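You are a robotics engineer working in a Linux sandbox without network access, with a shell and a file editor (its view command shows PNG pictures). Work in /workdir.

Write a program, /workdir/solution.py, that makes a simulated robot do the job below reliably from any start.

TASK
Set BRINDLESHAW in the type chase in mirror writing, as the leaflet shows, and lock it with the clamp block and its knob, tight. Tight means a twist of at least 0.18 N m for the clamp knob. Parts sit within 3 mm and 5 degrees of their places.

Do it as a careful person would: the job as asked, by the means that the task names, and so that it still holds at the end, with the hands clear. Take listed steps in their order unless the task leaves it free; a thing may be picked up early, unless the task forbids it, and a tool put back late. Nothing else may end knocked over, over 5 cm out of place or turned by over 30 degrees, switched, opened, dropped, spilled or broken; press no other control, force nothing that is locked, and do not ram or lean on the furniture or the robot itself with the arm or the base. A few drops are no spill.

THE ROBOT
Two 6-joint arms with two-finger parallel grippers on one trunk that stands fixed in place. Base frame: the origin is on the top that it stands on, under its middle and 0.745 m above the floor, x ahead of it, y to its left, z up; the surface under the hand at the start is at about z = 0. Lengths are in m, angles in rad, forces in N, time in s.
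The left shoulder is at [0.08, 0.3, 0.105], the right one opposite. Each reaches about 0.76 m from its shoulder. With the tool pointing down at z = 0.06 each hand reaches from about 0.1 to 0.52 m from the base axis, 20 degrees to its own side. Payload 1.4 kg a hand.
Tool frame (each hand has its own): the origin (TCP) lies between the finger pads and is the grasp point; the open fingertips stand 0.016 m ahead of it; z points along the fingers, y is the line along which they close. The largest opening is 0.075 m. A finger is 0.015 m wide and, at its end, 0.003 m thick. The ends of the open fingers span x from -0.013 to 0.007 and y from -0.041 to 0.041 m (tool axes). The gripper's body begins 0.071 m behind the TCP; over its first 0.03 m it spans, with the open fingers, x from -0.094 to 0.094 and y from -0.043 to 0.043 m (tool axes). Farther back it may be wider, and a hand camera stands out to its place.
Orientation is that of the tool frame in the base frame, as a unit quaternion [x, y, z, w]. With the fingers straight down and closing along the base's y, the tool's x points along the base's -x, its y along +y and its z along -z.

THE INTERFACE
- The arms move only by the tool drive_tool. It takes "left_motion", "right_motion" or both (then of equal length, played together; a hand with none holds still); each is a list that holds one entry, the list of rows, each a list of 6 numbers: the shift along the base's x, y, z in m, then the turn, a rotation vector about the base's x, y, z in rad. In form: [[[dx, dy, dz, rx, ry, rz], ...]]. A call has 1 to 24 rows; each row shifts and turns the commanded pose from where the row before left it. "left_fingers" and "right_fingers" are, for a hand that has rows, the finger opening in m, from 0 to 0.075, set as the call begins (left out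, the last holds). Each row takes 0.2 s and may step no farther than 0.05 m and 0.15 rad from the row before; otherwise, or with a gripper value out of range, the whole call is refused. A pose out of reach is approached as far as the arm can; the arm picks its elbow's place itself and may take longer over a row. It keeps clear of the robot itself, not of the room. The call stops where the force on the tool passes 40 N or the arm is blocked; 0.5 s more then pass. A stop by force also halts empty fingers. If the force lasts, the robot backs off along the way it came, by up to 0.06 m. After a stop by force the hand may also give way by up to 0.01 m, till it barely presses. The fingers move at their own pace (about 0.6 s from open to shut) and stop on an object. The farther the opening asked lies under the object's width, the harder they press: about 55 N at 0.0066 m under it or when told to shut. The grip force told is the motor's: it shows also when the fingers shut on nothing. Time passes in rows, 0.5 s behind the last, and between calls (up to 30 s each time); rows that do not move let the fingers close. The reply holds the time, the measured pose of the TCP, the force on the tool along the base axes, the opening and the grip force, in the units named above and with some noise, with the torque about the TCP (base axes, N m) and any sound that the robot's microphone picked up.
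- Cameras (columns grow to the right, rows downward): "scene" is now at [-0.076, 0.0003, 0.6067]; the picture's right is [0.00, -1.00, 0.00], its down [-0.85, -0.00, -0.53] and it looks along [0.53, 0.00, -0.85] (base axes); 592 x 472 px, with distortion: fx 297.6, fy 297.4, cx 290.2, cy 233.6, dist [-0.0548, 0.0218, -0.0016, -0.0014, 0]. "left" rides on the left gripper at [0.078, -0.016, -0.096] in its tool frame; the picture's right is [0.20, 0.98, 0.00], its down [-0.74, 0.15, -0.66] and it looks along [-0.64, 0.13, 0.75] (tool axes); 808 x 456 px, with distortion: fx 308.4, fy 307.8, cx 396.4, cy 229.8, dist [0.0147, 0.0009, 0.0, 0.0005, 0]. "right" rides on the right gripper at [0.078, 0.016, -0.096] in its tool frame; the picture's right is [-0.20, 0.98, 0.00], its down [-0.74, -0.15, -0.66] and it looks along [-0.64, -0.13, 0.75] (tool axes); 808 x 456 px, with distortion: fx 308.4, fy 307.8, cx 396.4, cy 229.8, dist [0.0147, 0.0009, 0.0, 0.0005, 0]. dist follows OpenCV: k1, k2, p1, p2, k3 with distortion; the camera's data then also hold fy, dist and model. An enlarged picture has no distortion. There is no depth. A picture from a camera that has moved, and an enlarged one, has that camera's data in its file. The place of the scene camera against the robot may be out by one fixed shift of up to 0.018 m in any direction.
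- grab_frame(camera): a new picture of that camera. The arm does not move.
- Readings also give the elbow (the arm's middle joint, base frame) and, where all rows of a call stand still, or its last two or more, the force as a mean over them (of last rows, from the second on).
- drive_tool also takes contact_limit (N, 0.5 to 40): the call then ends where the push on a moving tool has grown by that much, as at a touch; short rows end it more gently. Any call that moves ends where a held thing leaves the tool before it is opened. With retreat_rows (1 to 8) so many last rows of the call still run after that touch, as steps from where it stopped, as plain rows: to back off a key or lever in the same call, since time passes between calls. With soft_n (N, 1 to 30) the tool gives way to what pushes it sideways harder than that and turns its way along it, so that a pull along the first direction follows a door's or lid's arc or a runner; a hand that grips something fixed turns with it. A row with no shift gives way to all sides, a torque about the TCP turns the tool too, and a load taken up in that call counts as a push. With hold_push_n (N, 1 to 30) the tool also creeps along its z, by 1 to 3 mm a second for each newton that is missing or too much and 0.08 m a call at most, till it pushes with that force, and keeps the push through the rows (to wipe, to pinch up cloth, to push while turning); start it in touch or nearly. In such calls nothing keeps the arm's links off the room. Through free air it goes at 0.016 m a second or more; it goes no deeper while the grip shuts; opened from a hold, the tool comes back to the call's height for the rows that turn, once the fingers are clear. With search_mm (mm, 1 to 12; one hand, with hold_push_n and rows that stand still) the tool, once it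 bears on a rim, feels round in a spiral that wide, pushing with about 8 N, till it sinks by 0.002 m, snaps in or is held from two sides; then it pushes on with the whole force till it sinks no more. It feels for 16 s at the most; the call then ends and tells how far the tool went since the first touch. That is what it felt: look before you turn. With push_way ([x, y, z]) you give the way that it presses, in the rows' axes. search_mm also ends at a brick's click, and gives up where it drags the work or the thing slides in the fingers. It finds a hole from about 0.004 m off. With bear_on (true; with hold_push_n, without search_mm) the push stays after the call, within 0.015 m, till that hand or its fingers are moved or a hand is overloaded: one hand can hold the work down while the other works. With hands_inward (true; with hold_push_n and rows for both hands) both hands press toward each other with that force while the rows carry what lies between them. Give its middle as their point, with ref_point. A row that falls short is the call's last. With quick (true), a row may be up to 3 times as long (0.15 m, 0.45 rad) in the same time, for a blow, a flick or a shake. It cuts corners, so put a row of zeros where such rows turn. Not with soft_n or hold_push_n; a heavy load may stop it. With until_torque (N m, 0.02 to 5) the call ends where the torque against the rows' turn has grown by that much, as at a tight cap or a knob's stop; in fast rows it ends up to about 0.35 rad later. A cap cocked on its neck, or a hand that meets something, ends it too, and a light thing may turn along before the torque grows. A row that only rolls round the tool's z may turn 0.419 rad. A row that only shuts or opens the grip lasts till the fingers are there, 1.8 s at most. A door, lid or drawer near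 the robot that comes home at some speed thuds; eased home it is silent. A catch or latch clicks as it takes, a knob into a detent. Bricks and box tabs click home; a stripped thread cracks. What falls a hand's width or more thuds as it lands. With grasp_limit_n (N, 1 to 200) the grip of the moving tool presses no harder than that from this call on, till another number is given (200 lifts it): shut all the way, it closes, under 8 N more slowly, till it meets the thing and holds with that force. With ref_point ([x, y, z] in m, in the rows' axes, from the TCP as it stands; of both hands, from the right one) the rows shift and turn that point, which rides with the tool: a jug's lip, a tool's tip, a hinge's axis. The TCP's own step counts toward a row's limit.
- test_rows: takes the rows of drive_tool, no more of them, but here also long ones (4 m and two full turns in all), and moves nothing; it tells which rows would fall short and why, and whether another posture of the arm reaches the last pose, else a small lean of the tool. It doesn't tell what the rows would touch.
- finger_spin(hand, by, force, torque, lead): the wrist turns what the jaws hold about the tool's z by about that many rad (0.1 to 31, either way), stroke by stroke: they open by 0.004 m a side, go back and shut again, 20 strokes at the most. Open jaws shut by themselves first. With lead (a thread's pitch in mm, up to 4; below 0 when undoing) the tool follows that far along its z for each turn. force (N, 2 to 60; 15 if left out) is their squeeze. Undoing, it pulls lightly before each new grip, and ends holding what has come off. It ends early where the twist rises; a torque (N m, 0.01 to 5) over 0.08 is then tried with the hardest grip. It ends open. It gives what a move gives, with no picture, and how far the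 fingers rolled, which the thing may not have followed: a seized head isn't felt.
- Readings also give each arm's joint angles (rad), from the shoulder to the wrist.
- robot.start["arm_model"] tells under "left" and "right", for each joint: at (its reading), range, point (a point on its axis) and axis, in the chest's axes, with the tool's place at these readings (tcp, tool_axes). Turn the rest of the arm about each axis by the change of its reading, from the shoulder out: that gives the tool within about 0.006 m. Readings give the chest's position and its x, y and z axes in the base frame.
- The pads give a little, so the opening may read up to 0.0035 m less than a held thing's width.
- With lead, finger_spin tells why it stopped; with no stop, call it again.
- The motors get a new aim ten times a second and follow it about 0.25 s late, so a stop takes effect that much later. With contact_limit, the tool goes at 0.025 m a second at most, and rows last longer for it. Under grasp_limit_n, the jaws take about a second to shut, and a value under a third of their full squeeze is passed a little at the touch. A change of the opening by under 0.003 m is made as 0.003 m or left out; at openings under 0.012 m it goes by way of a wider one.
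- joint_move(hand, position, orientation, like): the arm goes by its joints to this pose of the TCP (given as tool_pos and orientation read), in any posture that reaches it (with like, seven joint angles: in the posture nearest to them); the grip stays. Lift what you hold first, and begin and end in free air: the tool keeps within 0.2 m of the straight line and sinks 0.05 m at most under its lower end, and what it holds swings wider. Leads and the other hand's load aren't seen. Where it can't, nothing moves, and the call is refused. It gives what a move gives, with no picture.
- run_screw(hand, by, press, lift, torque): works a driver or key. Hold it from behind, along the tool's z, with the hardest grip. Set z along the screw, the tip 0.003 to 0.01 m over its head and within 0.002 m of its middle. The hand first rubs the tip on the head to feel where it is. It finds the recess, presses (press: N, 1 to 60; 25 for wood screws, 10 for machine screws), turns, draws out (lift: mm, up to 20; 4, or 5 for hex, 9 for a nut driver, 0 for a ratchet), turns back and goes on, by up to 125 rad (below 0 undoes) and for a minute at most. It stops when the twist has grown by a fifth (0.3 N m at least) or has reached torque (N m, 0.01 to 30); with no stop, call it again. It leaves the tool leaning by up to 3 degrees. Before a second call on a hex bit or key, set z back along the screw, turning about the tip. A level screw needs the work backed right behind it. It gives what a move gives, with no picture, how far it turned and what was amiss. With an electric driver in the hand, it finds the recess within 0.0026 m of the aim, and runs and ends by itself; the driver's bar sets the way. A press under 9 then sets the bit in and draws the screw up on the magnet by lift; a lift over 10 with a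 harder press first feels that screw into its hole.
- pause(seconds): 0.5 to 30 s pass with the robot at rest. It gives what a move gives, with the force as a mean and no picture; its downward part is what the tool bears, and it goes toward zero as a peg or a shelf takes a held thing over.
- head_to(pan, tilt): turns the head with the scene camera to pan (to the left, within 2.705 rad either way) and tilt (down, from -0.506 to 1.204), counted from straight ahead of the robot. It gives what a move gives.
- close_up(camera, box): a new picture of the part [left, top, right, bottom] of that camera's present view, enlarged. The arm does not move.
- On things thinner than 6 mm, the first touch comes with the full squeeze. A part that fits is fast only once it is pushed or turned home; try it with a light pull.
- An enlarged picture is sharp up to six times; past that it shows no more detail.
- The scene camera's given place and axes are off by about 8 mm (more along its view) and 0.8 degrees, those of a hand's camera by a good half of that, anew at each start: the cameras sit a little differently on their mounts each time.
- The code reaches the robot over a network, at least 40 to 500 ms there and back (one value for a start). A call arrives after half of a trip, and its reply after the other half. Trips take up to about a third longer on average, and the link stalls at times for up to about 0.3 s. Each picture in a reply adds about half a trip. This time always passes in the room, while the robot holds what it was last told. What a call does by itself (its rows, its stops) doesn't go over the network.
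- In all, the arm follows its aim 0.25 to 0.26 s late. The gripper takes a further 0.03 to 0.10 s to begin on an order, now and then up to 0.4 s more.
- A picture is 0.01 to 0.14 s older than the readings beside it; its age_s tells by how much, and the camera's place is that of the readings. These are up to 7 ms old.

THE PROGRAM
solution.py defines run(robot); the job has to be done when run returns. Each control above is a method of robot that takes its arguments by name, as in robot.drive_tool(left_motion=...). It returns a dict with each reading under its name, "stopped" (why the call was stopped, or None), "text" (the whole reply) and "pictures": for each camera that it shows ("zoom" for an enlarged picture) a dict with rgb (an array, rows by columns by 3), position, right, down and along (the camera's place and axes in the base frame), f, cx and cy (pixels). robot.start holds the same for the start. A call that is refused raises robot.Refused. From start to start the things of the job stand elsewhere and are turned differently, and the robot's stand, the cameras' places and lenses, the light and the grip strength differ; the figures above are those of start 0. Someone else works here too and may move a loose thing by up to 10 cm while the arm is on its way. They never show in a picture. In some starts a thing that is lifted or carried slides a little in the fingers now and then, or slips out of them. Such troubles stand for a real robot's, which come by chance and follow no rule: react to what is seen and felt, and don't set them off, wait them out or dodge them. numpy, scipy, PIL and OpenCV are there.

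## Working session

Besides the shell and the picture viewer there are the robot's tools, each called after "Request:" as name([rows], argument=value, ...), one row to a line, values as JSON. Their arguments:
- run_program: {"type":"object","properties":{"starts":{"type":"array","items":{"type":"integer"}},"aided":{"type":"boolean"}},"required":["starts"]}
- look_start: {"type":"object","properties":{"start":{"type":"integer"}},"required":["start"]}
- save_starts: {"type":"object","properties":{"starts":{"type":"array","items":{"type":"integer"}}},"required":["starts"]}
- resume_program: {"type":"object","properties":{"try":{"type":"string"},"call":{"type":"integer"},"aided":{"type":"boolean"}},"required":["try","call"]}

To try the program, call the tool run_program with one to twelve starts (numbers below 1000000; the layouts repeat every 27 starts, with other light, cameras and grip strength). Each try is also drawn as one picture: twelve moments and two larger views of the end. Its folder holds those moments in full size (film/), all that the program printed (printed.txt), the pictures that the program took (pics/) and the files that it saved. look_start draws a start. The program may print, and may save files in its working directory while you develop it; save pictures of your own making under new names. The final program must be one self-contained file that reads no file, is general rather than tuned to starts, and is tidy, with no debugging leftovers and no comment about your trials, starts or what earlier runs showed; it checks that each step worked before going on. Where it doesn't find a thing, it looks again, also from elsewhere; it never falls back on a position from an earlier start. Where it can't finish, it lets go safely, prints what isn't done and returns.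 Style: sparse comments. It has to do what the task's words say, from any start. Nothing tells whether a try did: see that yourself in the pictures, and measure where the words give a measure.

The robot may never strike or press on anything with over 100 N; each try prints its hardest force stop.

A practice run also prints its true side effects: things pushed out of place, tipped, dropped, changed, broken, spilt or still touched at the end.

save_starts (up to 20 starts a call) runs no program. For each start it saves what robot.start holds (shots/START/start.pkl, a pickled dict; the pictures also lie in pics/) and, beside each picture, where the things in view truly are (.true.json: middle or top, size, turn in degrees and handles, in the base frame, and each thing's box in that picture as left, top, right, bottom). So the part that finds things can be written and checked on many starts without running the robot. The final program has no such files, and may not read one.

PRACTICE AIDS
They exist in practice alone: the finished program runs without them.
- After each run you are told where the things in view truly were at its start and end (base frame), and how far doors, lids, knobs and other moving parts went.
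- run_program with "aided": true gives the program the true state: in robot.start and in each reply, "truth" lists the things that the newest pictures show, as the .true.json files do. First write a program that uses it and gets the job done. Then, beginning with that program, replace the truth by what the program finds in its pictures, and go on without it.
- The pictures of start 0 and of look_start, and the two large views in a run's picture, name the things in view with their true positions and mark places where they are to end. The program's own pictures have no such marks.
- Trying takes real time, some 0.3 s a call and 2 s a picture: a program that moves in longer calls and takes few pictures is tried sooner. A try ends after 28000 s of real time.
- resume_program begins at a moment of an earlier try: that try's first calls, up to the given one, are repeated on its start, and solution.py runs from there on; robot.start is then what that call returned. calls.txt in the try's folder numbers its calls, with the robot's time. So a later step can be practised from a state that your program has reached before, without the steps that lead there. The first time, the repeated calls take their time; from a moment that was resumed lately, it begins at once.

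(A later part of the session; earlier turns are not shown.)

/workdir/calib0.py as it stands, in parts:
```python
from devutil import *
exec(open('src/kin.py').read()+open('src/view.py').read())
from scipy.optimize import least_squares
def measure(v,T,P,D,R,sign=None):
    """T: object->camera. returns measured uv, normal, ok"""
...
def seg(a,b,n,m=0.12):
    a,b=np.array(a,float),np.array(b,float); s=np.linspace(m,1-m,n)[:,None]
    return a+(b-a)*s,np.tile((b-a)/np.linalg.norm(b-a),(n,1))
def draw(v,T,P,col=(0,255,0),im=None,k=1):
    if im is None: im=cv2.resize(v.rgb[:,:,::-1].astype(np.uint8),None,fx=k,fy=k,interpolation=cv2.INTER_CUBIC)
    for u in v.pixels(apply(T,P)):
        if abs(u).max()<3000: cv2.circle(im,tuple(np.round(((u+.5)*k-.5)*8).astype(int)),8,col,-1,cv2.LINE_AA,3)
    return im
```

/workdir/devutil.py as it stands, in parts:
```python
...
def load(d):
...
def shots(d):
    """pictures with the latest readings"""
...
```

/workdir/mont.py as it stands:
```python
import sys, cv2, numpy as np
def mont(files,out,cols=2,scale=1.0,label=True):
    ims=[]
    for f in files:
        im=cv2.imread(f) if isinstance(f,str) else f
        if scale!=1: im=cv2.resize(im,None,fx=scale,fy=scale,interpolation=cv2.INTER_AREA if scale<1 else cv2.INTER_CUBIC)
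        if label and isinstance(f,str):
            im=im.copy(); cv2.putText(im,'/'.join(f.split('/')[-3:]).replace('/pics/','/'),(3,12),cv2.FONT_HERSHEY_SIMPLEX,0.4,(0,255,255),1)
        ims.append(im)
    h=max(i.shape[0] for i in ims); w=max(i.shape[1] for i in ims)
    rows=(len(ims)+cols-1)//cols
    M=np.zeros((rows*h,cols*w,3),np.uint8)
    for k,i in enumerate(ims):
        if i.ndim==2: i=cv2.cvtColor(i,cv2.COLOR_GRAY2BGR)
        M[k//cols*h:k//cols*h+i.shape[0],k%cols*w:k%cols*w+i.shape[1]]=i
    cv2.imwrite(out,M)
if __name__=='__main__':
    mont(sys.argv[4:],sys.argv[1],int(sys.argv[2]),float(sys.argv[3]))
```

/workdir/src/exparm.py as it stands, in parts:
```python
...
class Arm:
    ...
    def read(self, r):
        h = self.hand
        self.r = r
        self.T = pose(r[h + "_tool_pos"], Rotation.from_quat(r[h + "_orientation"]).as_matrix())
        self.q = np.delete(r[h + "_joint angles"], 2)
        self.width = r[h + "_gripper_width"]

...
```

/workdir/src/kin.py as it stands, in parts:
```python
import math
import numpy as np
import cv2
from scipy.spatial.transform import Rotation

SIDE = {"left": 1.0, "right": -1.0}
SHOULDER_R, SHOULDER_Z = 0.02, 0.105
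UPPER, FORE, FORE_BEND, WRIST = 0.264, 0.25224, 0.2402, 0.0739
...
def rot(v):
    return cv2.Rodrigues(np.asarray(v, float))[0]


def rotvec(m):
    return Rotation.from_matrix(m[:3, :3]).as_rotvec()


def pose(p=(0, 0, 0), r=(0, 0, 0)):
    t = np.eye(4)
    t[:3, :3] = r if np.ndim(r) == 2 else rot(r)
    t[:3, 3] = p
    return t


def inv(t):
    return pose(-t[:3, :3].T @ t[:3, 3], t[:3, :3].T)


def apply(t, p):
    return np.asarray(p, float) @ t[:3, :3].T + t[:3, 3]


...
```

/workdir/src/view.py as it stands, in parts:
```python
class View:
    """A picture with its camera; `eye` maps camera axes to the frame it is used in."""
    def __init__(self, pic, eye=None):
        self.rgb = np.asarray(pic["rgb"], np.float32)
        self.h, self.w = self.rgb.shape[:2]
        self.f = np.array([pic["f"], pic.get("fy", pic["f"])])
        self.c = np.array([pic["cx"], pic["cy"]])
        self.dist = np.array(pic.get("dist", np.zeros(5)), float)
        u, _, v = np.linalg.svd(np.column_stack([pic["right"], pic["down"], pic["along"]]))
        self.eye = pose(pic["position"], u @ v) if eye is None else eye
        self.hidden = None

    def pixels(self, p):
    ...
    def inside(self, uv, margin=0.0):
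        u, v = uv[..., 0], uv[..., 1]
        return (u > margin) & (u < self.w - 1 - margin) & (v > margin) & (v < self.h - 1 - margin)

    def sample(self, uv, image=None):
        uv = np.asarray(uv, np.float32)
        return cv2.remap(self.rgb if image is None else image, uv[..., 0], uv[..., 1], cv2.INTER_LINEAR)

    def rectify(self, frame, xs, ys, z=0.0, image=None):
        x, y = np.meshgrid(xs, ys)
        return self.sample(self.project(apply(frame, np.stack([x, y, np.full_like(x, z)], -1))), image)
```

View /workdir/v/a.png

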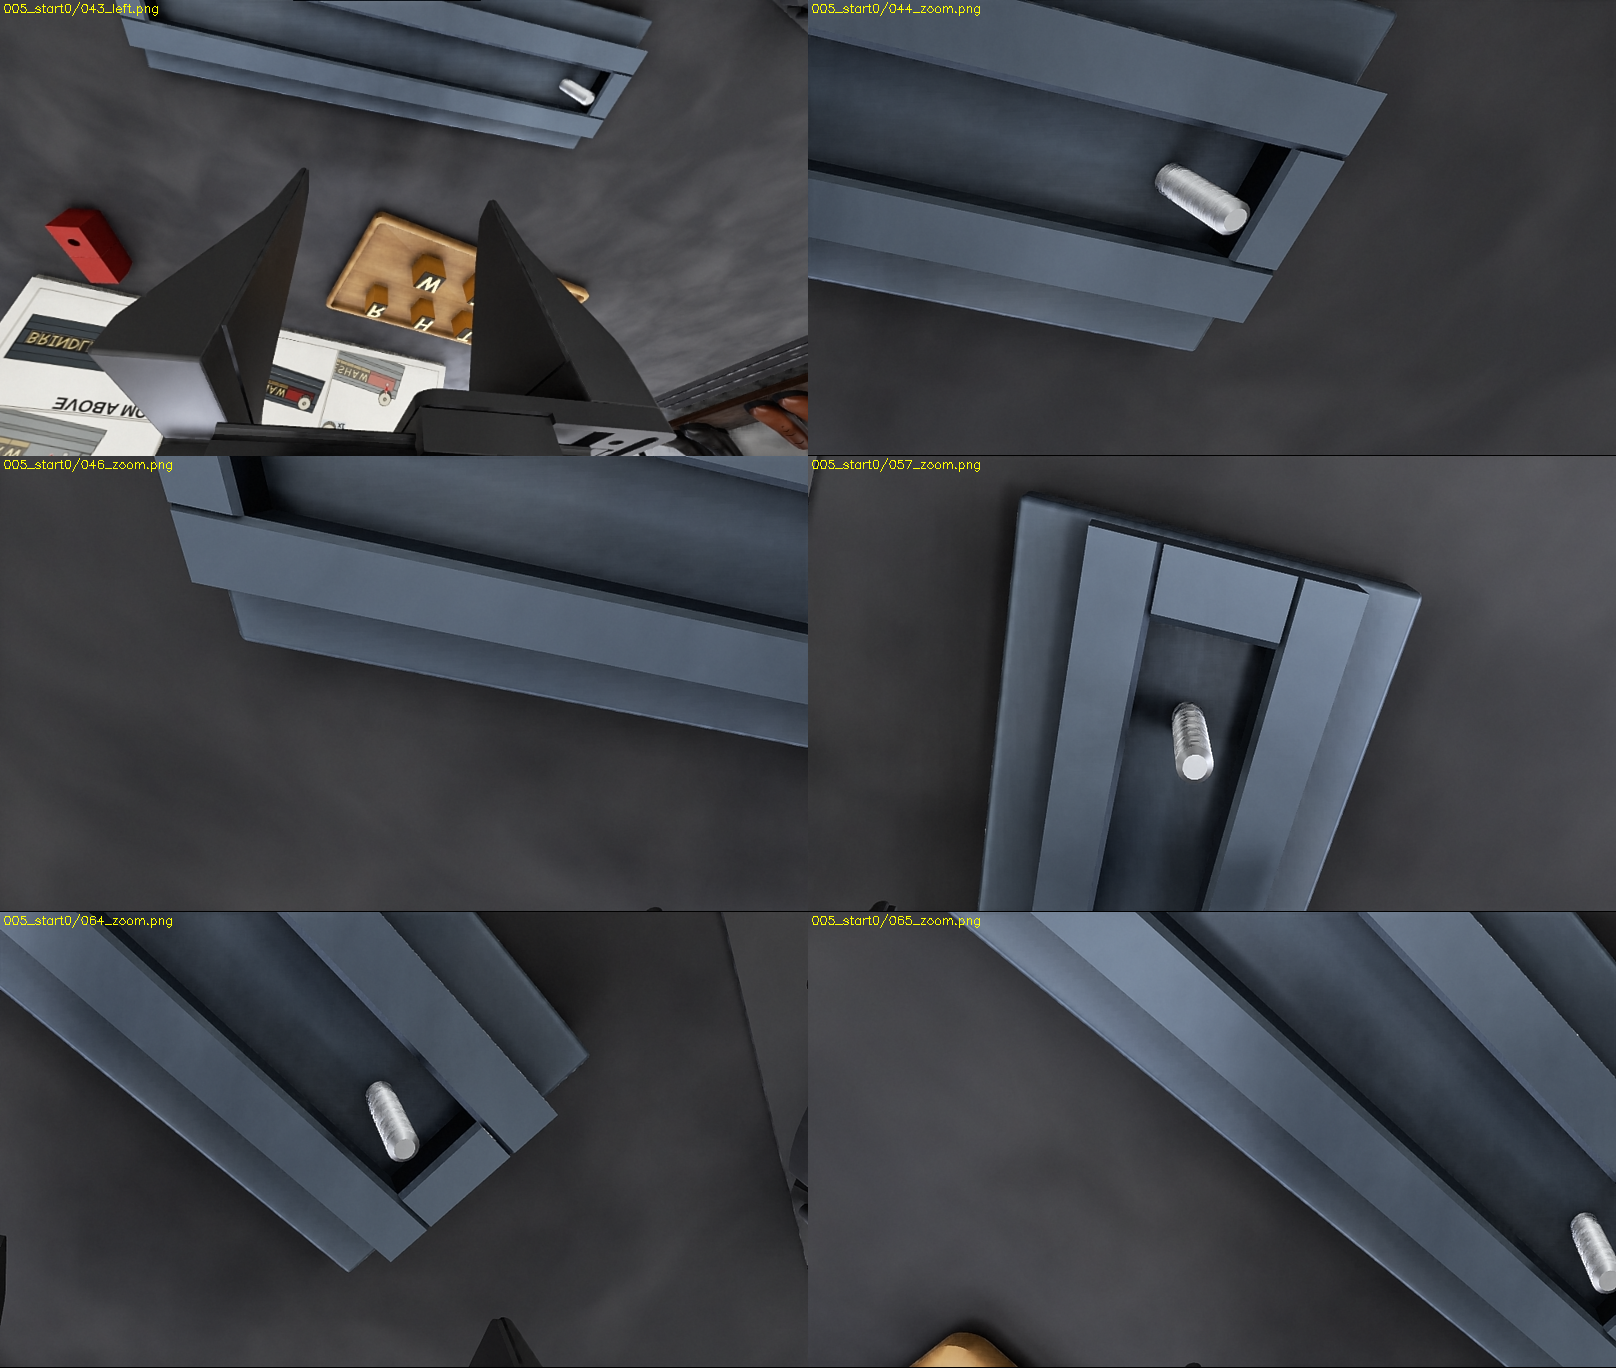

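```bash
cd /workdir && cat > src/track.py <<'EOF'


# Edge samples are rows of (point, tangent, colour change to the tangent's left; zeros for any change).
def edge(a, b, step, change=(0, 0, 0), trim=0.0008):
    a, b = np.asarray(a, float), np.asarray(b, float)
    length = np.linalg.norm(b - a)
    n = max(int((length - 2 * trim) / step), 0) + 1
    way = (b - a) / length
    s = (np.arange(n) + 0.5) / n * (length - 2 * trim) + trim
    return np.column_stack([a + s[:, None] * way, np.tile(np.r_[way, change], (n, 1))])


def shadowed(points, eye, boxes):
    hit = np.zeros(len(points), bool)
    for frame, low, high in boxes:
        back = inv(frame)
        p = apply(back, points)
        d = apply(back, eye) - p
        d[np.abs(d) < 1e-9] = 1e-9
        a, b = (np.asarray(low) - p) / d, (np.asarray(high) - p) / d
        near, far = np.minimum(a, b).max(1), np.maximum(a, b).min(1)
        hit |= (near < far) & (far > 0) & (near < 1)
    return hit


def shifted(t, d, pivot):
    """The pose t after a small shift and turn d, in its own axes and about pivot."""
    m = rot(d[3:])
    return t @ pose(d[:3] + pivot - m @ pivot, m)


def difference(a, b, pivot):
    d = inv(a) @ b
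    return np.r_[apply(d, pivot) - pivot, rotvec(d)]


class Scan:
    """Edge strength across each model edge, and how the edges move with the pose."""
    STEP = 0.5

    def __init__(self, view, model, t, pivot, cov, widest):
        seen = inv(view.eye) @ t
        e = model(inv(seen)[:3, 3])
        p = apply(seen, e[:, :3])
        uv = view.pixels(p)
        keep = view.inside(uv, 4) & (p[:, 2] > 0.03)
        if view.hidden is not None:
            keep &= view.sample(uv[None], view.hidden)[0] < 0.5
        e, p, uv = e[keep], p[keep], uv[keep]
        self.count, self.edges, self.uv = len(e), e, uv
        if not self.count:
            return
        grad = np.stack([view.pixels(p + 1e-5 * seen[:3, k]) - uv for k in range(3)], -1) / 1e-5
        along = np.einsum("nik,nk->ni", grad, e[:, 3:6])
        along /= np.linalg.norm(along, axis=1, keepdims=True) + 1e-9
        self.normal = np.column_stack([along[:, 1], -along[:, 0]])
        g = np.einsum("ni,nik->nk", self.normal, grad)
        self.jac = np.column_stack([g, np.cross(e[:, :3] - pivot, g)])
        spread = np.sqrt(np.einsum("ni,ij,nj->n", self.jac, cov, self.jac))
        self.half = int(np.clip(3 * np.percentile(spread, 80), 3, widest) / self.STEP) + 4
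        s = np.arange(-self.half, self.half + 1) * self.STEP
        line = uv[:, None] + self.normal[:, None] * s[:, None]
        colour = sum(view.sample(line + along[:, None] * k, view.root) for k in (-1.5, 0, 1.5)) / 3
        change = gaussian_filter1d(colour, 1.6, axis=1, order=1, mode="nearest") / self.STEP
        signed = np.maximum(np.einsum("nsc,nc->ns", change, e[:, 6:9]), 0)
        self.strength = np.where(e[:, 6:9].any(1)[:, None], signed, np.linalg.norm(change, axis=2) / 1.7)
        self.strength *= view.inside(line, 2)
        a, b, c = self.strength[:, :-2], self.strength[:, 1:-1], self.strength[:, 2:]
        self.peak = np.where((b > a) & (b >= c), b * b / (b * b + view.grain ** 2), 0)
        self.peak[self.peak < 0.25] = 0
        self.offset = s[1:-1] + self.STEP * 0.5 * (a - c) / np.minimum(a - 2 * b + c, -1e-6)
        self.peak *= np.sqrt(b / (maximum_filter1d(b, 11, axis=1) + 1e-6))

    def field(self, blur):
        s = (np.arange(self.peak.shape[1]) - self.half + 1) * self.STEP
        out = np.zeros_like(self.peak)
        rows = np.arange(self.count)
        for j in np.argsort(-self.peak, axis=1)[:, :8].T:
            bump = np.exp(-0.5 * ((s - self.offset[rows, j][:, None]) / blur) ** 2)
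            out = np.maximum(out, self.peak[rows, j][:, None] * bump)
        return out

    def score(self, field, d):
        j = np.rint(d @ self.jac.T / self.STEP).astype(int) + self.half - 1
        return field[np.arange(self.count), np.clip(j, 0, field.shape[1] - 1)].sum(1)

    def match(self, d, blur):
        miss = self.offset - (self.jac @ d)[:, None]
        w = self.peak * np.exp(-0.5 * np.minimum((miss / blur) ** 2, 60))
        j = w.argmax(1)
        rows = np.arange(self.count)
        return miss[rows, j], w[rows, j]


Fit = namedtuple("Fit", "pose info support count")


def track(views, model, t, cov, pivot=(0, 0, 0), widest=30, rounds=3):
    """Fits a model's edges to pictures, from the pose t with covariance cov."""
    pivot = np.asarray(pivot, float)
    rng = np.random.default_rng(0)
    first, prior, open_cov = t, np.linalg.inv(cov), cov
    for turn in range(rounds):
        scans = [s for s in (Scan(v, model, t, pivot, open_cov, widest) for v in views) if s.count]
        count = sum(s.count for s in scans)
        if count < 8:
            return Fit(first, np.zeros((6, 6)), 0.0, count)
        gone = difference(first, t, pivot)
        worth = min(1.0, 40 / count)
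        best, cloud = np.zeros(6), open_cov
        for _ in range(7):
            spread = np.median(np.concatenate([np.einsum("ni,ij,nj->n", s.jac, cloud, s.jac) for s in scans])) ** 0.5
            if spread < 0.7:
                break
            d = best + rng.standard_normal((700, 6)) @ np.linalg.cholesky(cloud).T
            d[0] = best
            value = worth * sum(s.score(s.field(max(0.9, 0.35 * spread)), d) for s in scans)
            value -= 0.15 * np.einsum("ni,ij,nj->n", d + gone, prior, d + gone)
            top = d[np.argsort(-value)[:30]]
            best = top[:4].mean(0)
            cloud = 0.85 * (top - best).T @ (top - best) / len(top) + 0.1 * cloud
        for blur in (2.0, 1.5, 1.2, 1.0, 0.8, 0.8):
            info, pull, support = np.zeros((6, 6)), np.zeros(6), 0.0
            for s in scans:
                miss, w = s.match(best, blur)
                info += (s.jac.T * w) @ s.jac * worth / 0.25
                pull += s.jac.T @ (w * miss) * worth / 0.25
                support += w.sum()
            best = best + np.linalg.solve(info + prior, pull - prior @ (best + gone))
        t = shifted(t, best, pivot)
        open_cov = np.linalg.inv(info / 300 + prior) if turn == 0 else np.linalg.inv(info + prior)
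    return Fit(t, info, support / count, count)
EOF
python3 - <<'EOF'
s=open('/workdir/src/kin.py').read()
s=s.replace("import math\nimport numpy as np\nimport cv2\n","import math\nfrom collections import namedtuple\n\nimport cv2\nimport numpy as np\nfrom scipy.ndimage import gaussian_filter1d, maximum_filter1d\n")
open('/workdir/src/kin.py','w').write(s)
s=open('/workdir/src/view.py').read()
s=s.replace("        self.hidden = None\n","        self.root = np.sqrt(self.rgb + 8)\n        self.grain = 0.06\n        self.hidden = None\n")
open('/workdir/src/view.py','w').write(s)
s=open('/workdir/calib0.py').read()
s=s.replace("open('src/view.py').read())","open('src/view.py').read()+open('src/track.py').read())")
open('/workdir/calib0.py','w').write(s)
EOF
cat > calib4.py <<'EOF'
exec(open('calib0.py').read())
from mont import mont
S=shots(5)
names='hl hb zb zw yo yc yi zc xe xc sx sz sr'.split()
x=np.array([124.5,35,8,18,23,12,10.8,1.5,112.5,113.7,-96,40,2.0])*1e-3
def model(x,cam,occl=True):
    hl,hb,zb,zw,yo,yc,yi,zc,xe,xc,sx,sz,sr=x; E=[]
    def add(a,b,n): E.append(np.c_[np.hstack(seg(a,b,n,0.5/n+0.03)),np.zeros((n,3))])
    for s in(1,-1):
        add((-hl,s*hb,zb),(hl,s*hb,zb),40); add((-hl,s*yo,zw),(hl,s*yo,zw),40); add((-hl,s*yc,zw),(hl,s*yc,zw),40)
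        if s*cam[1]<0.0: add((-xe,s*yi,zw-zc),(xe,s*yi,zw-zc),40)
        if s*cam[1]<-0.02: add((-xe,s*yi,zb),(xe,s*yi,zb),40)
        add((s*hl,-yo,zw),(s*hl,yo,zw),14); add((s*xc,-yi,zw),(s*xc,yi,zw),8)
        if s*cam[0]<0.09: add((s*xe,-yi,zw-zc),(s*xe,yi,zw-zc),8)
        for u in(1,-1):
            if (u*cam[1]>0.01) or s*cam[0]>0.12: add((s*hl,u*yo,zb),(s*hl,u*hb,zb),4)
    a=np.arange(16)*np.pi/8
    E.append(np.c_[sx+sr*np.cos(a),sr*np.sin(a),sz+0*a,-np.sin(a),np.cos(a),np.zeros((16,4))])
    return np.vstack(E)
C=pose((0.193,0.12,0),(0,0,np.radians(-75)))
groups=[[S[i] for i in g] for g in ([25,26,27,28],[29,30,31],[32,33,34,35],[36,37,38])]
S4=shots(4); groups+=[[S4[i] for i in g] for g in ([12,13],[18,19,20],[21,23],[24,25])]
V=[[View(p,np.eye(4)) for p in g] for g in groups]
Ts=[inv(View(g[0]).eye)@C for g in groups]
man={0:[(1,(-124.5,-23,18),(578,93)),(1,(-124.5,23,18),(435,322)),(3,(124.5,23,18),(192,126)),(1,(-124.5,35,8),(387,350)),(1,(-96,0,40),(427,219)),(1,(-124.5,-35,8),(587,13)),(3,(124.5,35,8),(244,183))],
2:[(1,(-124.5,-23,18),(281,70)),(1,(-124.5,23,18),(560,137)),(1,(-124.5,-35,8),(212,43)),(1,(-124.5,35,8),(613,141)),(1,(-96,0,40),(386,311))],
3:[(1,(-124.5,-23,18),(557,202)),(1,(-124.5,23,18),(391,350)),(1,(-124.5,-35,8),(588,143)),(1,(-124.5,35,8),(349,359)),(1,(-96,0,40),(406,237))]}
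def f(y):
    r=[]
    for k,(g,l) in enumerate(man.items()):
        T=pose(y[6+6*k:9+6*k],y[9+6*k:12+6*k])@Ts[g]
        for i,P,uv in l:
            P=np.array(P,float)
            if P[2]==18: P[1]+=np.sign(P[1])*y[0]; P[2]+=y[1]
            if P[2]==8: P[2]+=y[2]
            if P[2]==40: P[0]+=y[3]
            r+=list(V[g][i].pixels(apply(T,P*1e-3))-uv)
    return np.r_[r,y[:6]*0.02]
s=least_squares(f,np.zeros(24)); print(s.x[:6],s.fun)
y=s.x; x[4]+=y[0]*1e-3; x[3]+=y[1]*1e-3; x[2]+=y[2]*1e-3; x[10]+=y[3]*1e-3
for k,g in enumerate(man): Ts[g]=pose(y[6+6*k:9+6*k],y[9+6*k:12+6*k])@Ts[g]; print(difference(inv(View(groups[g][0]).eye)@C,Ts[g],np.zeros(3)))
pickle.dump((x,Ts),open('/tmp/ch0.pkl','wb'))
ims=[]
for g,i in((0,1),(2,1)):
    v=V[g][i]; v.eye=inv(Ts[g]); xs=np.arange(-1300,-850)*1e-4; ys=np.arange(380,-380,-1)*1e-4
    im=v.rectify(np.eye(4),xs,ys,x[3]); im=np.clip(im*1.8,0,255).astype(np.uint8)[:,:,::-1].copy()
    for k in range(30,760,50): im[k,::5]=(0,0,255)
    for k in range(0,450,50): im[::5,k]=(0,0,255)
    ims.append(im)
mont(ims,'v/a.png',2)
EOF
python3 calib4.py
```

```text
[ 0.1695  4.6989  4.7315 -1.1129  0.     -0.    ] [ 0.6505 -0.1391 -0.3303 -0.0006  0.3215 -0.6934 -2.5802  0.8274  0.5809 -1.0933  0.7522  0.1919 -0.0422  1.1872 -0.4897 -0.4603  0.2177  0.2877  0.4483  0.2283 -0.2726
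 -0.2416  0.1032  0.1934  0.2009  0.6251  0.6164 -0.8205 -0.1474 -0.3282 -0.4914  0.5203 -0.1768 -0.004   0.0034  0.094   0.0946 -0.0223  0.     -0.    ]
[ 0.009  -0.0049  0.0025  0.0317 -0.0446 -0.0009]
[ 0.0056 -0.0017  0.0011  0.0086 -0.0061  0.008 ]
[ 0.0071 -0.0006  0.0049  0.0358 -0.0351  0.0065]
```

View /workdir/v/a.png

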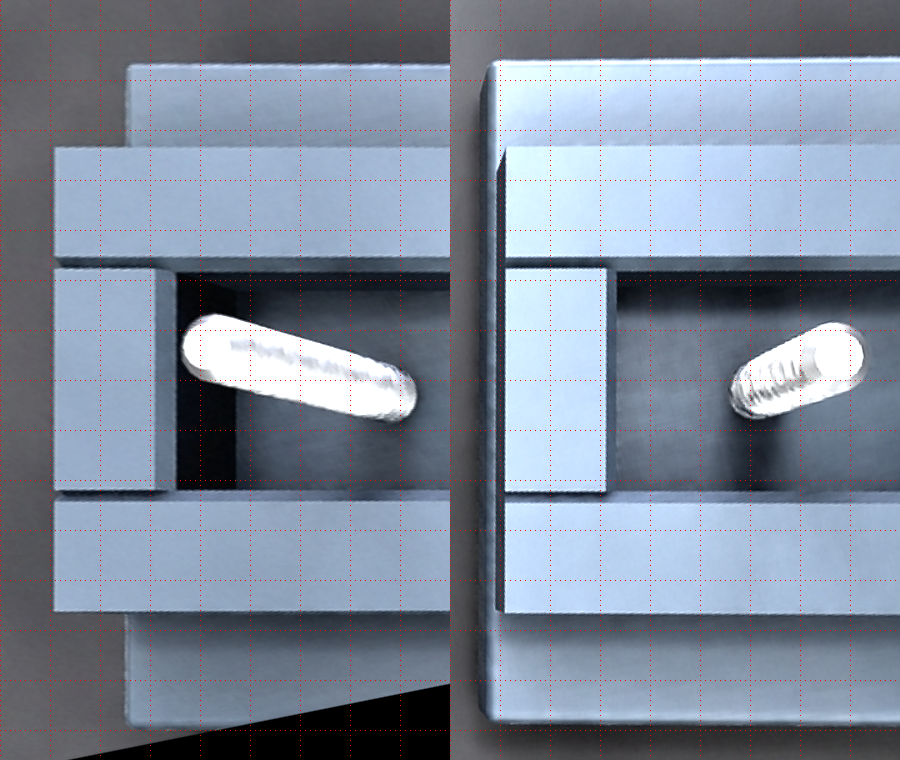

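```bash
cd /workdir && cat > calib5.py <<'EOF'
exec(open('calib4.py').read().split("man={0")[0])
x,Ts=pickle.load(open('/tmp/ch0.pkl','rb'))
x[5:10]=np.array([12.2,11.1,1.1,113.4,114.5])*1e-3
cov=np.diag([0.007]*3+[0.03]*3)**2
for g in range(len(V)):
    if g in (0,2,3): c=cov/100
    else: c=cov; Ts[g]=shifted(Ts[g],np.array([0.006,-0.002,0.003,0.02,-0.03,0]),np.zeros(3))
    f=track(V[g],lambda cam:model(x,cam),Ts[g],c,widest=50); Ts[g]=f.pose
    print(g,f.support,f.count,difference(inv(View(groups[g][0]).eye)@C,Ts[g],np.zeros(3)))
n=len(x)
for it,R in enumerate([3,2.5,2,2]):
    M=[]
    for g,vs in enumerate(V):
        cam=inv(Ts[g])[:3,3]; E=model(x,cam)
        for v in vs[1:]: M.append((g,v,cam,*measure(v,Ts[g],E[:,:3],E[:,3:6],R)))
    def f(y):
        xx=x+y[:n]*1e-3; r=[]; mm={}
        for g,v,cam,uv,nn,ok in M:
            d=y[n+6*g:n+6+6*g]*1e-3
            if g not in mm: mm[g]=apply(pose(d[:3],d[3:]*5)@Ts[g],model(xx,cam)[:,:3])
            r.append(((v.pixels(mm[g])-uv)*nn).sum(1)[ok])
        pr=np.ones(n)*0.3; pr[0]=30; pr[11]=100
        return np.r_[np.concatenate(r),y[:n]*pr]
    s=least_squares(f,np.zeros(n+6*len(V)),loss='cauchy',f_scale=0.5,max_nfev=5); y=s.x
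    x=x+y[:n]*1e-3
    for g in range(len(V)): d=y[n+6*g:n+6+6*g]*1e-3; Ts[g]=pose(d[:3],d[3:]*5)@Ts[g]
    print(R,np.median(abs(s.fun)),dict(zip(names,np.round(x*1e3,2).tolist())))
pickle.dump((x,Ts),open('/tmp/ch1.pkl','wb'))
ims=[]
for g in (4,5):
    v=V[g][0]; v.eye=inv(Ts[g]); xs=np.arange(-500,500)*1e-4; ys=np.arange(-180,-380,-1)*1e-4
    im=v.rectify(np.eye(4),xs,ys,x[2]); im=np.clip(im*1.4,0,255).astype(np.uint8)[:,:,::-1].copy()
    for k in range(20,200,50): im[k,::5]=(0,0,255)
    for k in range(0,1000,100): im[::5,k]=(0,0,255)
    ims.append(im)
for g,i in ((1,1),(2,2),(2,3)):
    v=V[g][i]; v.eye=inv(Ts[g])
    im=v.rectify(np.eye(4),xs,ys,x[2]); im=np.clip(im*1.4,0,255).astype(np.uint8)[:,:,::-1].copy()
    for k in range(20,200,50): im[k,::5]=(0,0,255)
    for k in range(0,1000,100): im[::5,k]=(0,0,255)
    if im.mean()>30: ims.append(im)
mont(ims,'v/a.png',1)
EOF
OMP_NUM_THREADS=1 python3 calib5.py
```

```text
0 0.8219708201226741 740 [ 0.0091 -0.005   0.0027  0.0265 -0.0444 -0.001 ]
1 0.8587169770117643 441 [ 0.0074 -0.0064  0.0015  0.0046 -0.0449  0.    ]
2 0.5233602329029663 856 [ 0.0052 -0.0015  0.0031  0.0102 -0.0073  0.0118]
3 0.8212665435429675 464 [ 0.0075 -0.0011  0.0052  0.0328 -0.0325  0.003 ]
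4 0.8254190502089599 522 [ 0.0099 -0.0073  0.0043  0.0105 -0.0398 -0.0003]
5 0.7219616268515001 549 [ 0.0025 -0.0018  0.0072  0.0113 -0.04    0.0043]
6 0.8273108978700539 250 [ 0.0059 -0.0077 -0.0001  0.0042 -0.0495  0.0029]
7 0.7305017794272088 349 [ 0.0112 -0.0067  0.0083  0.0127 -0.0351  0.0025]
3 0.19084927249533906 {'hl': 124.51, 'hb': 34.96, 'zb': 12.87, 'zw': 22.78, 'yo': 23.15, 'yc': 12.19, 'yi': 10.98, 'zc': 1.3, 'xe': 113.35, 'xc': 114.55, 'sx': -97.2, 'sz': 40.0, 'sr': 2.02}
2.5 0.13942061815499218 {'hl': 124.51, 'hb': 34.91, 'zb': 12.92, 'zw': 22.77, 'yo': 23.1, 'yc': 12.17, 'yi': 10.97, 'zc': 1.33, 'xe': 113.42, 'xc': 114.59, 'sx': -97.57, 'sz': 40.0, 'sr': 1.99}
2 0.13514149559629512 {'hl': 124.51, 'hb': 34.91, 'zb': 13.02, 'zw': 22.84, 'yo': 23.1, 'yc': 12.16, 'yi': 10.97, 'zc': 1.33, 'xe': 113.43, 'xc': 114.6, 'sx': -97.65, 'sz': 40.0, 'sr': 2.01}
2 0.13297927079267619 {'hl': 124.51, 'hb': 34.9, 'zb': 13.05, 'zw': 22.88, 'yo': 23.09, 'yc': 12.16, 'yi': 10.97, 'zc': 1.33, 'xe': 113.42, 'xc': 114.6, 'sx': -97.71, 'sz': 40.0, 'sr': 2.01}
```

View /workdir/v/a.png

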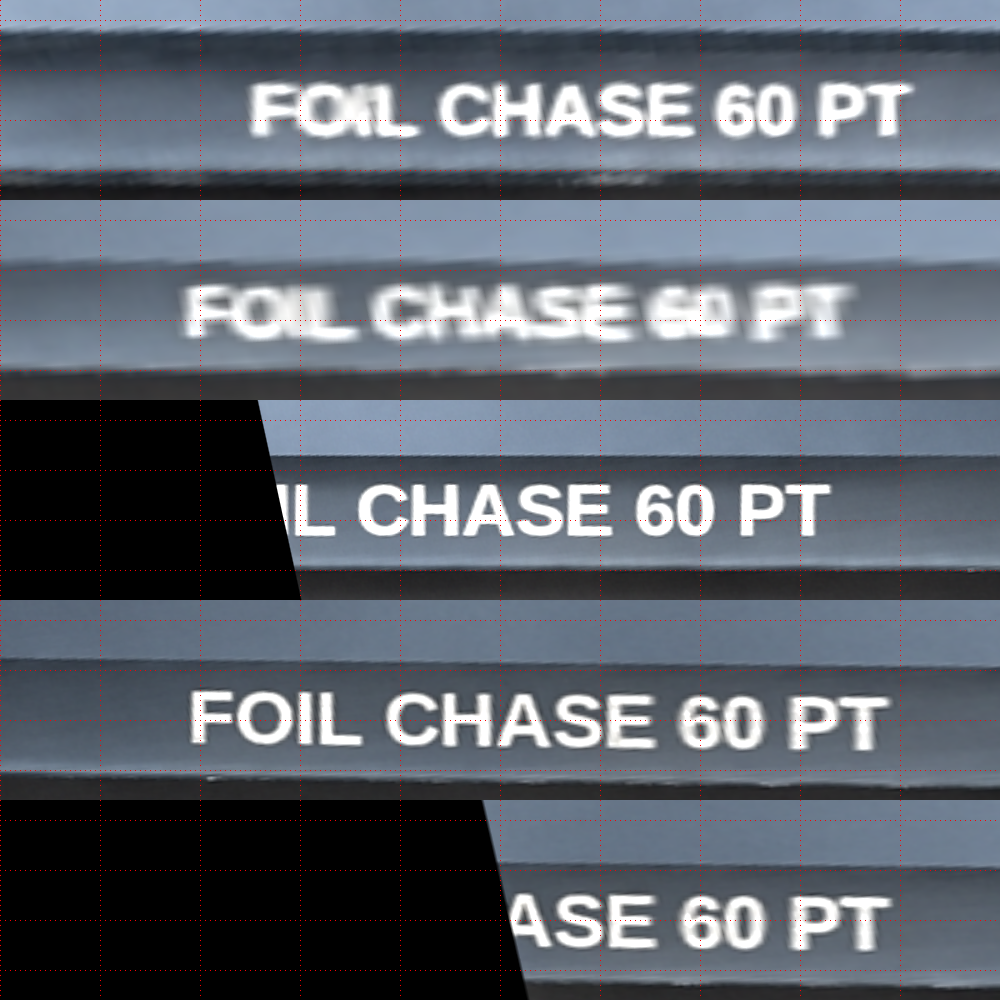

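```bash
cd /workdir && cat > src/models.py <<'EOF'


# Part frames: origin under the middle, x along the line of type (away from the stud), z up.
MM = 0.001
DEPTH, SHOULDER, FACE = 21.0 * MM, 21.2 * MM, 23.6 * MM
WIDTH = {c: w * MM for c, w in dict(B=13.7, R=14.4, I=9.6, N=15.8, D=15.3, L=12.7, E=13.2, S=14.2, H=15.0,
                                    A=17.5, W=21.0, T=15.0, C=16.2).items()}
GLYPHS = {
    "B": "0,83 -18,78 -34,67 -43,52 -45,30 -42,21 -33,6 -47,-8 -53,-26 -53,-39 -44,-62 -31,-75 -16,-81 -4,-83 53,-83"
         " 53,83|-22,-18 -10,-10 27,-9 27,-57 -8,-57 -19,-51 -27,-36|-16,48 -4,57 27,57 27,17 -4,17 -15,25 -19,38",
    "R": "57,83 -6,83 -24,75 -39,62 -49,40 -49,26 -46,14 -34,-4 -16,-16 -57,-83 -27,-83 11,-19 31,-19 31,-83 57,-83"
         "|-18,47 -5,57 31,57 31,7 0,7 -14,13 -23,30",
    "I": "-33,83 -33,57 -13,57 -13,-57 -33,-57 -33,-83 33,-83 33,-57 13,-57 13,57 33,57 33,83",
    "N": "-63,83 -63,-83 -43,-83 37,30 37,-83 63,-83 63,83 43,83 -37,-30 -37,83",
    "D": "-20,73 -36,61 -47,47 -58,24 -61,0 -58,-24 -47,-47 -36,-61 -20,-73 -2,-81 16,-83 61,-83 61,83 16,83 -2,81"
         "|35,57 35,-57 6,-56 -10,-49 -26,-33 -35,-8 -35,8 -26,33 -10,49 6,56",
    "L": "48,83 22,83 22,-57 -48,-57 -48,-83 48,-83",
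    "E": "-51,83 -51,57 25,57 25,16 -36,16 -36,-10 25,-10 25,-57 -51,-57 -51,-83 51,-83 51,83",
    "S": "0,83 -16,81 -32,74 -53,56 -35,37 -18,52 0,57 18,52 28,40 28,30 17,17 -16,11 -33,3 -45,-6 -52,-19 -56,-36"
         " -52,-51 -42,-66 -31,-75 -16,-81 0,-83 16,-81 32,-74 53,-56 35,-37 18,-52 0,-57 -18,-52 -28,-40 -28,-30"
         " -17,-17 16,-11 33,-3 45,6 52,19 56,36 52,51 42,66 31,75 16,81",
    "H": "-59,83 -59,-83 -33,-83 -33,-13 33,-13 33,-83 59,-83 59,83 33,83 33,13 -33,13 -33,83",
    "A": "-14,83 -72,-83 -45,-83 -30,-41 30,-41 45,-83 72,-83 14,83|0,44 21,-15 -21,-15",
    "W": "90,83 63,83 38,-26 8,76 -8,76 -38,-26 -63,83 -90,83 -51,-83 -28,-83 0,11 28,-83 51,-83",
    "T": "-59,83 -59,57 -13,57 -13,-83 13,-83 13,57 59,57 59,83",
    "C": "-10,83 -36,78 -67,57 -53,36 -25,54 -9,57 9,53 22,44 34,29 40,10 40,-10 34,-29 22,-44 9,-53 -9,-57 -25,-54"
         " -53,-36 -67,-57 -36,-78 -10,-83 17,-78 41,-62 58,-41 66,-14 66,14 58,41 41,62 17,78",
}
CHASE_END, CHASE_SIDE, FLOOR = 124.5 * MM, 34.9 * MM, 13.0 * MM
WALL_TOP, WALL_OUT, WALL_IN, BEVEL, CHANNEL_END = 22.9 * MM, 23.1 * MM, 10.95 * MM, 1.2 * MM, 113.4 * MM
STUD_X, STUD_TOP, STUD_R = -97.7 * MM, 40.0 * MM, 3.0 * MM
BLOCK, HOLE_X, HOLE_R = np.array([60.0, 21.0, 21.0]) * MM, -15.0 * MM, 3.7 * MM
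KNOB_R, KNOB_ROOT, KNOB_H, KNOB_BORE, KNOB_TEETH = 14.5 * MM, 13.3 * MM, 18.0 * MM, 3.45 * MM, 24

ANY, DARKER, WARMER = (0, 0, 0), (-0.33, -0.34, -0.33), (0.8, 0, -0.6)
OFF_BLUE, OFF_RED, OFF_BRASS = (0.3, 0, -1.1), (-0.8, 0.4, 0), (-0.6, -0.2, 0.8)


def clockwise(xy):
    xy = np.asarray(xy, float)
    return xy if (xy[:, 0] * np.roll(xy[:, 1], -1) - xy[:, 1] * np.roll(xy[:, 0], -1)).sum() < 0 else xy[::-1]


def loop(xy, z, step, change, trim=0.0008):
    p = np.column_stack([xy, np.full(len(xy), z)])
    return np.vstack([edge(a, b, step, change, min(trim, 0.3 * np.linalg.norm(b - a)))
                      for a, b in zip(p, np.roll(p, -1, 0))])


def oblong(a, b):
    return np.array([(a, b), (a, -b), (-a, -b), (-a, b)])


def ring(x, radius, n):
    a = -2 * math.pi * np.arange(n) / n
    return np.column_stack([x + radius * np.cos(a), radius * np.sin(a)])


def faces_eye(e, eye):
    return (eye[1] - e[:, 1]) * e[:, 3] - (eye[0] - e[:, 0]) * e[:, 4] > 0


def box_edges(size, eye, step, outline, crease):
    """Edges of a box on the origin: outline(face) and crease(face, neighbour) give their colour change."""
    half, middle, out = np.asarray(size) / 2, np.array([0, 0, size[2] / 2]), []
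    faces = [(k, s) for k in range(3) for s in (1, -1)]
    shown = {(k, s): s * (eye[k] - middle[k]) - half[k] > 0.04 * np.linalg.norm(eye) for k, s in faces}
    for k, s in (f for f in faces if shown[f]):
        for j, u in (f for f in faces if f[0] != k):
            change = crease((k, s), (j, u)) if shown[j, u] else outline((k, s))
            if change is not None:
                way = np.cross(u * np.eye(3)[j], s * np.eye(3)[k])
                centre = middle + (s * np.eye(3)[k] + u * np.eye(3)[j]) * half
                out.append(edge(centre - way * half, centre + way * half, step, change))
    return np.vstack(out) if out else np.zeros((0, 9))


@lru_cache(None)
def glyph(letter):
    parts = [np.array([p.split(",") for p in part.split()], float) * 0.1 * MM for part in GLYPHS[letter].split("|")]
    return [clockwise(p)[::-1 if k else 1] for k, p in enumerate(parts)]


@lru_cache(None)
def glyph_ink(letter):
    ink = np.zeros((260, 260), np.uint8)
    cv2.fillPoly(ink, [np.rint((p / MM * 10 + 130) * 8).astype(np.int32) for p in glyph(letter)], 1, shift=3)
    return ink


@lru_cache(None)
def glyph_rim(letter):
    return np.vstack([loop(p, FACE, 1.8 * MM, DARKER, 0.5 * MM) for p in glyph(letter)])


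def letter_edges(letter, eye):
    size = (WIDTH[letter], DEPTH, SHOULDER)
    body = box_edges(size, eye, 1.8 * MM, lambda f: WARMER if f == (2, 1) else OFF_BRASS,
                     lambda f, g: WARMER if f == (2, 1) else None)
    if eye[2] < FACE + 0.2 * np.linalg.norm(eye):
        return body
    rim = glyph_rim(letter).copy()
    rim[faces_eye(rim, eye), 2] = SHOULDER
    e = np.vstack([rim, body])
    # Keep the samples whose outer side is not covered by the raised letter.
    p = e[:, :3] + 0.35 * MM * np.column_stack([-e[:, 4], e[:, 3], np.zeros(len(e))])
    free = np.ones(len(e), bool)
    for z in np.linspace(SHOULDER, FACE, 4):
        q = p + (eye - p) * ((z - p[:, 2]) / (eye[2] - p[:, 2]))[:, None]
        j = np.clip(np.rint(q[:, :2] / MM * 10 + 130).astype(int), 0, 259)
        free &= glyph_ink(letter)[j[:, 1], j[:, 0]] == 0
    return e[free]


def block_edges(eye):
    e = box_edges(BLOCK, eye, 2.5 * MM, lambda f: OFF_RED, lambda f, g: ANY if f > g else None)
    if min(eye[2], BLOCK[2] - eye[2]) > 0:
        return e
    above = eye[2] > 0
    return np.vstack([e, loop(ring(HOLE_X, HOLE_R, 20)[::-1 if above else 1], BLOCK[2] * above, 1, (-1, 0, 0))])


def post_edges(x, radius, low, high, eye, step):
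    way = np.array([eye[0] - x, eye[1], 0]) / (math.hypot(eye[0] - x, eye[1]) + 1e-9)
    side = np.array([-way[1], way[0], 0]) * radius
    a, b = np.array([x, 0, low]), np.array([x, 0, high])
    return np.vstack([edge(b + side, a + side, step, DARKER), edge(a - side, b - side, step, DARKER)])


def knob_edges(eye):
    star = ring(0, 1.0, 2 * KNOB_TEETH) * np.tile([KNOB_R, KNOB_ROOT], KNOB_TEETH)[:, None]
    top, foot = loop(star, KNOB_H, 1, DARKER), loop(star, 0, 1, DARKER)
    toward = eye[:2] / (np.linalg.norm(eye[:2]) + 1e-9)
    foot = foot[faces_eye(foot, eye) & (foot[:, :2] @ toward > 0.6 * KNOB_R)]
    return np.vstack([top, foot, loop(ring(0, KNOB_BORE, 20)[::-1], KNOB_H, 1, DARKER)])


def stud_edges(eye, low=FLOOR):
    return np.vstack([post_edges(STUD_X, STUD_R * 0.95, low + MM, STUD_TOP - MM, eye, 1.5 * MM),
                      loop(ring(STUD_X, 2 * MM, 10), STUD_TOP, 1, ANY)])


@lru_cache(None)
def chase_rims():
    def rim(a, b, z, change, inward=False):
        c = oblong(a, b)[::-1 if inward else 1]
        return np.vstack([edge((*p, z), (*q, z), 1.6 * MM if p[0] == q[0] else 5 * MM, change)
                          for p, q in zip(c, np.roll(c, -1, 0))])
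    base = rim(CHASE_END, CHASE_SIDE, FLOOR, OFF_BLUE)
    return (base[np.abs(base[:, 1]) > WALL_OUT + MM], rim(CHASE_END, WALL_OUT, WALL_TOP, OFF_BLUE),
            rim(CHANNEL_END + BEVEL, WALL_IN + BEVEL, WALL_TOP, ANY, True),
            rim(CHANNEL_END, WALL_IN, WALL_TOP - BEVEL, DARKER, True))


def chase_edges(eye):
    base, wall, upper, lower = chase_rims()
    walls = [(np.eye(4), (-CHASE_END, -WALL_OUT - MM, FLOOR), (CHASE_END, WALL_OUT + MM, WALL_TOP))]
    bevel = np.column_stack([-lower[:, 4], lower[:, 3], np.ones(len(lower))])
    return np.vstack([base[~shadowed(base[:, :3], eye, walls)], wall, upper,
                      lower[((eye - lower[:, :3]) * bevel).sum(1) > 0], stud_edges(eye)])
EOF
python3 - <<'EOF'
s=open('/workdir/src/kin.py').read()
s=s.replace("from collections import namedtuple\n","from collections import namedtuple\nfrom functools import lru_cache\n")
open('/workdir/src/kin.py','w').write(s)
s=open('/workdir/src/track.py').read()
s=s.replace("""        for blur in (2.0, 1.5,""","""        if turn < rounds - 1:
            fields = [s.field(1.0) for s in scans]
            steps = np.linspace(-3, 3, 121)[:, None]
            for way in np.diag(np.sqrt(np.diag(open_cov))):
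                d = best + steps * way
                value = worth * sum(s.score(f, d) for s, f in zip(scans, fields))
                best = d[np.argmax(value - 0.15 * np.einsum("ni,ij,nj->n", d + gone, prior, d + gone))]
        for blur in (2.0, 1.5,""")
s=s.replace("open_cov = np.linalg.inv(info / 300 + prior) if turn == 0 else np.linalg.inv(info + prior)","open_cov = np.linalg.inv(info / 300 + prior) + 0.15 * np.diag(np.diag(cov)) * (turn == 0)")
open('/workdir/src/track.py','w').write(s)
s=open('/workdir/calib0.py').read()
s=s.replace("open('src/track.py').read())","open('src/track.py').read()+open('src/models.py').read())")
open('/workdir/calib0.py','w').write(s)
EOF
cat > t1.py <<'EOF'
exec(open('calib4.py').read().split("man={0")[0])
import time
cov=np.diag([0.007]*3+[0.03]*3)**2
out=[]
for g in range(len(V)):
    t0=time.time()
    f0=track(V[g][:1],chase_edges,Ts[g],cov,widest=50); t1=time.time()-t0
    f=track(V[g][1:],chase_edges,f0.pose,np.linalg.inv(f0.info+np.linalg.inv(cov))*25)
    print(g,round(f0.support,2),f0.count,round(f.support,2),difference(Ts[g],f0.pose,np.zeros(3)),difference(f0.pose,f.pose,np.zeros(3)),round(t1,2)); out.append(f.pose)
pickle.dump(out,open('/tmp/ch2.pkl','wb'))
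mont([draw(V[g][0],out[g],chase_edges(inv(out[g])[:3,3])[:,:3]) for g in (2,4,5,7)],'v/a.png',2)
EOF
OMP_NUM_THREADS=1 python3 t1.py
```

```text
0 0.87 407 0.91 [ 0.0101 -0.0049  0.0024  0.0247 -0.0315  0.0019] [-0.0002  0.      0.0002 -0.0041 -0.0026  0.0001] 0.23
1 0.81 302 0.96 [ 0.0069 -0.0065  0.0018  0.0071 -0.0457 -0.0007] [-0.      0.      0.0001 -0.0033  0.0007  0.0007] 0.13
2 0.77 561 0.9 [ 0.0058 -0.0024  0.0068  0.0115 -0.0386  0.0045] [ 0.0002  0.0002  0.     -0.0019 -0.002   0.0005] 0.28
3 0.84 270 0.85 [ 0.0085 -0.0009  0.0048  0.0306 -0.0126  0.0069] [-0.0003 -0.0002  0.0003 -0.006  -0.0049 -0.0003] 0.13
4 0.81 539 0.95 [ 0.0103 -0.0073  0.0041  0.0187 -0.0342  0.0015] [-0.0003 -0.0002  0.0007 -0.0087 -0.0037 -0.0008] 0.29
5 0.77 561 0.8 [ 0.0042 -0.0019  0.007   0.0147 -0.0351  0.0044] [ 0.0002  0.0001  0.0002 -0.0061 -0.0001  0.0008] 0.28
6 0.87 247 0.91 [ 0.0056 -0.0076  0.0003  0.0063 -0.0455  0.001 ] [ 0.0001  0.0002 -0.0008 -0.0026 -0.0085 -0.0009] 0.12
7 0.81 314 0.66 [ 0.0119 -0.0073  0.0087  0.0119 -0.0357  0.0021] [-0.0006  0.0008 -0.0007 -0.0004  0.0023  0.0039] 0.2
```

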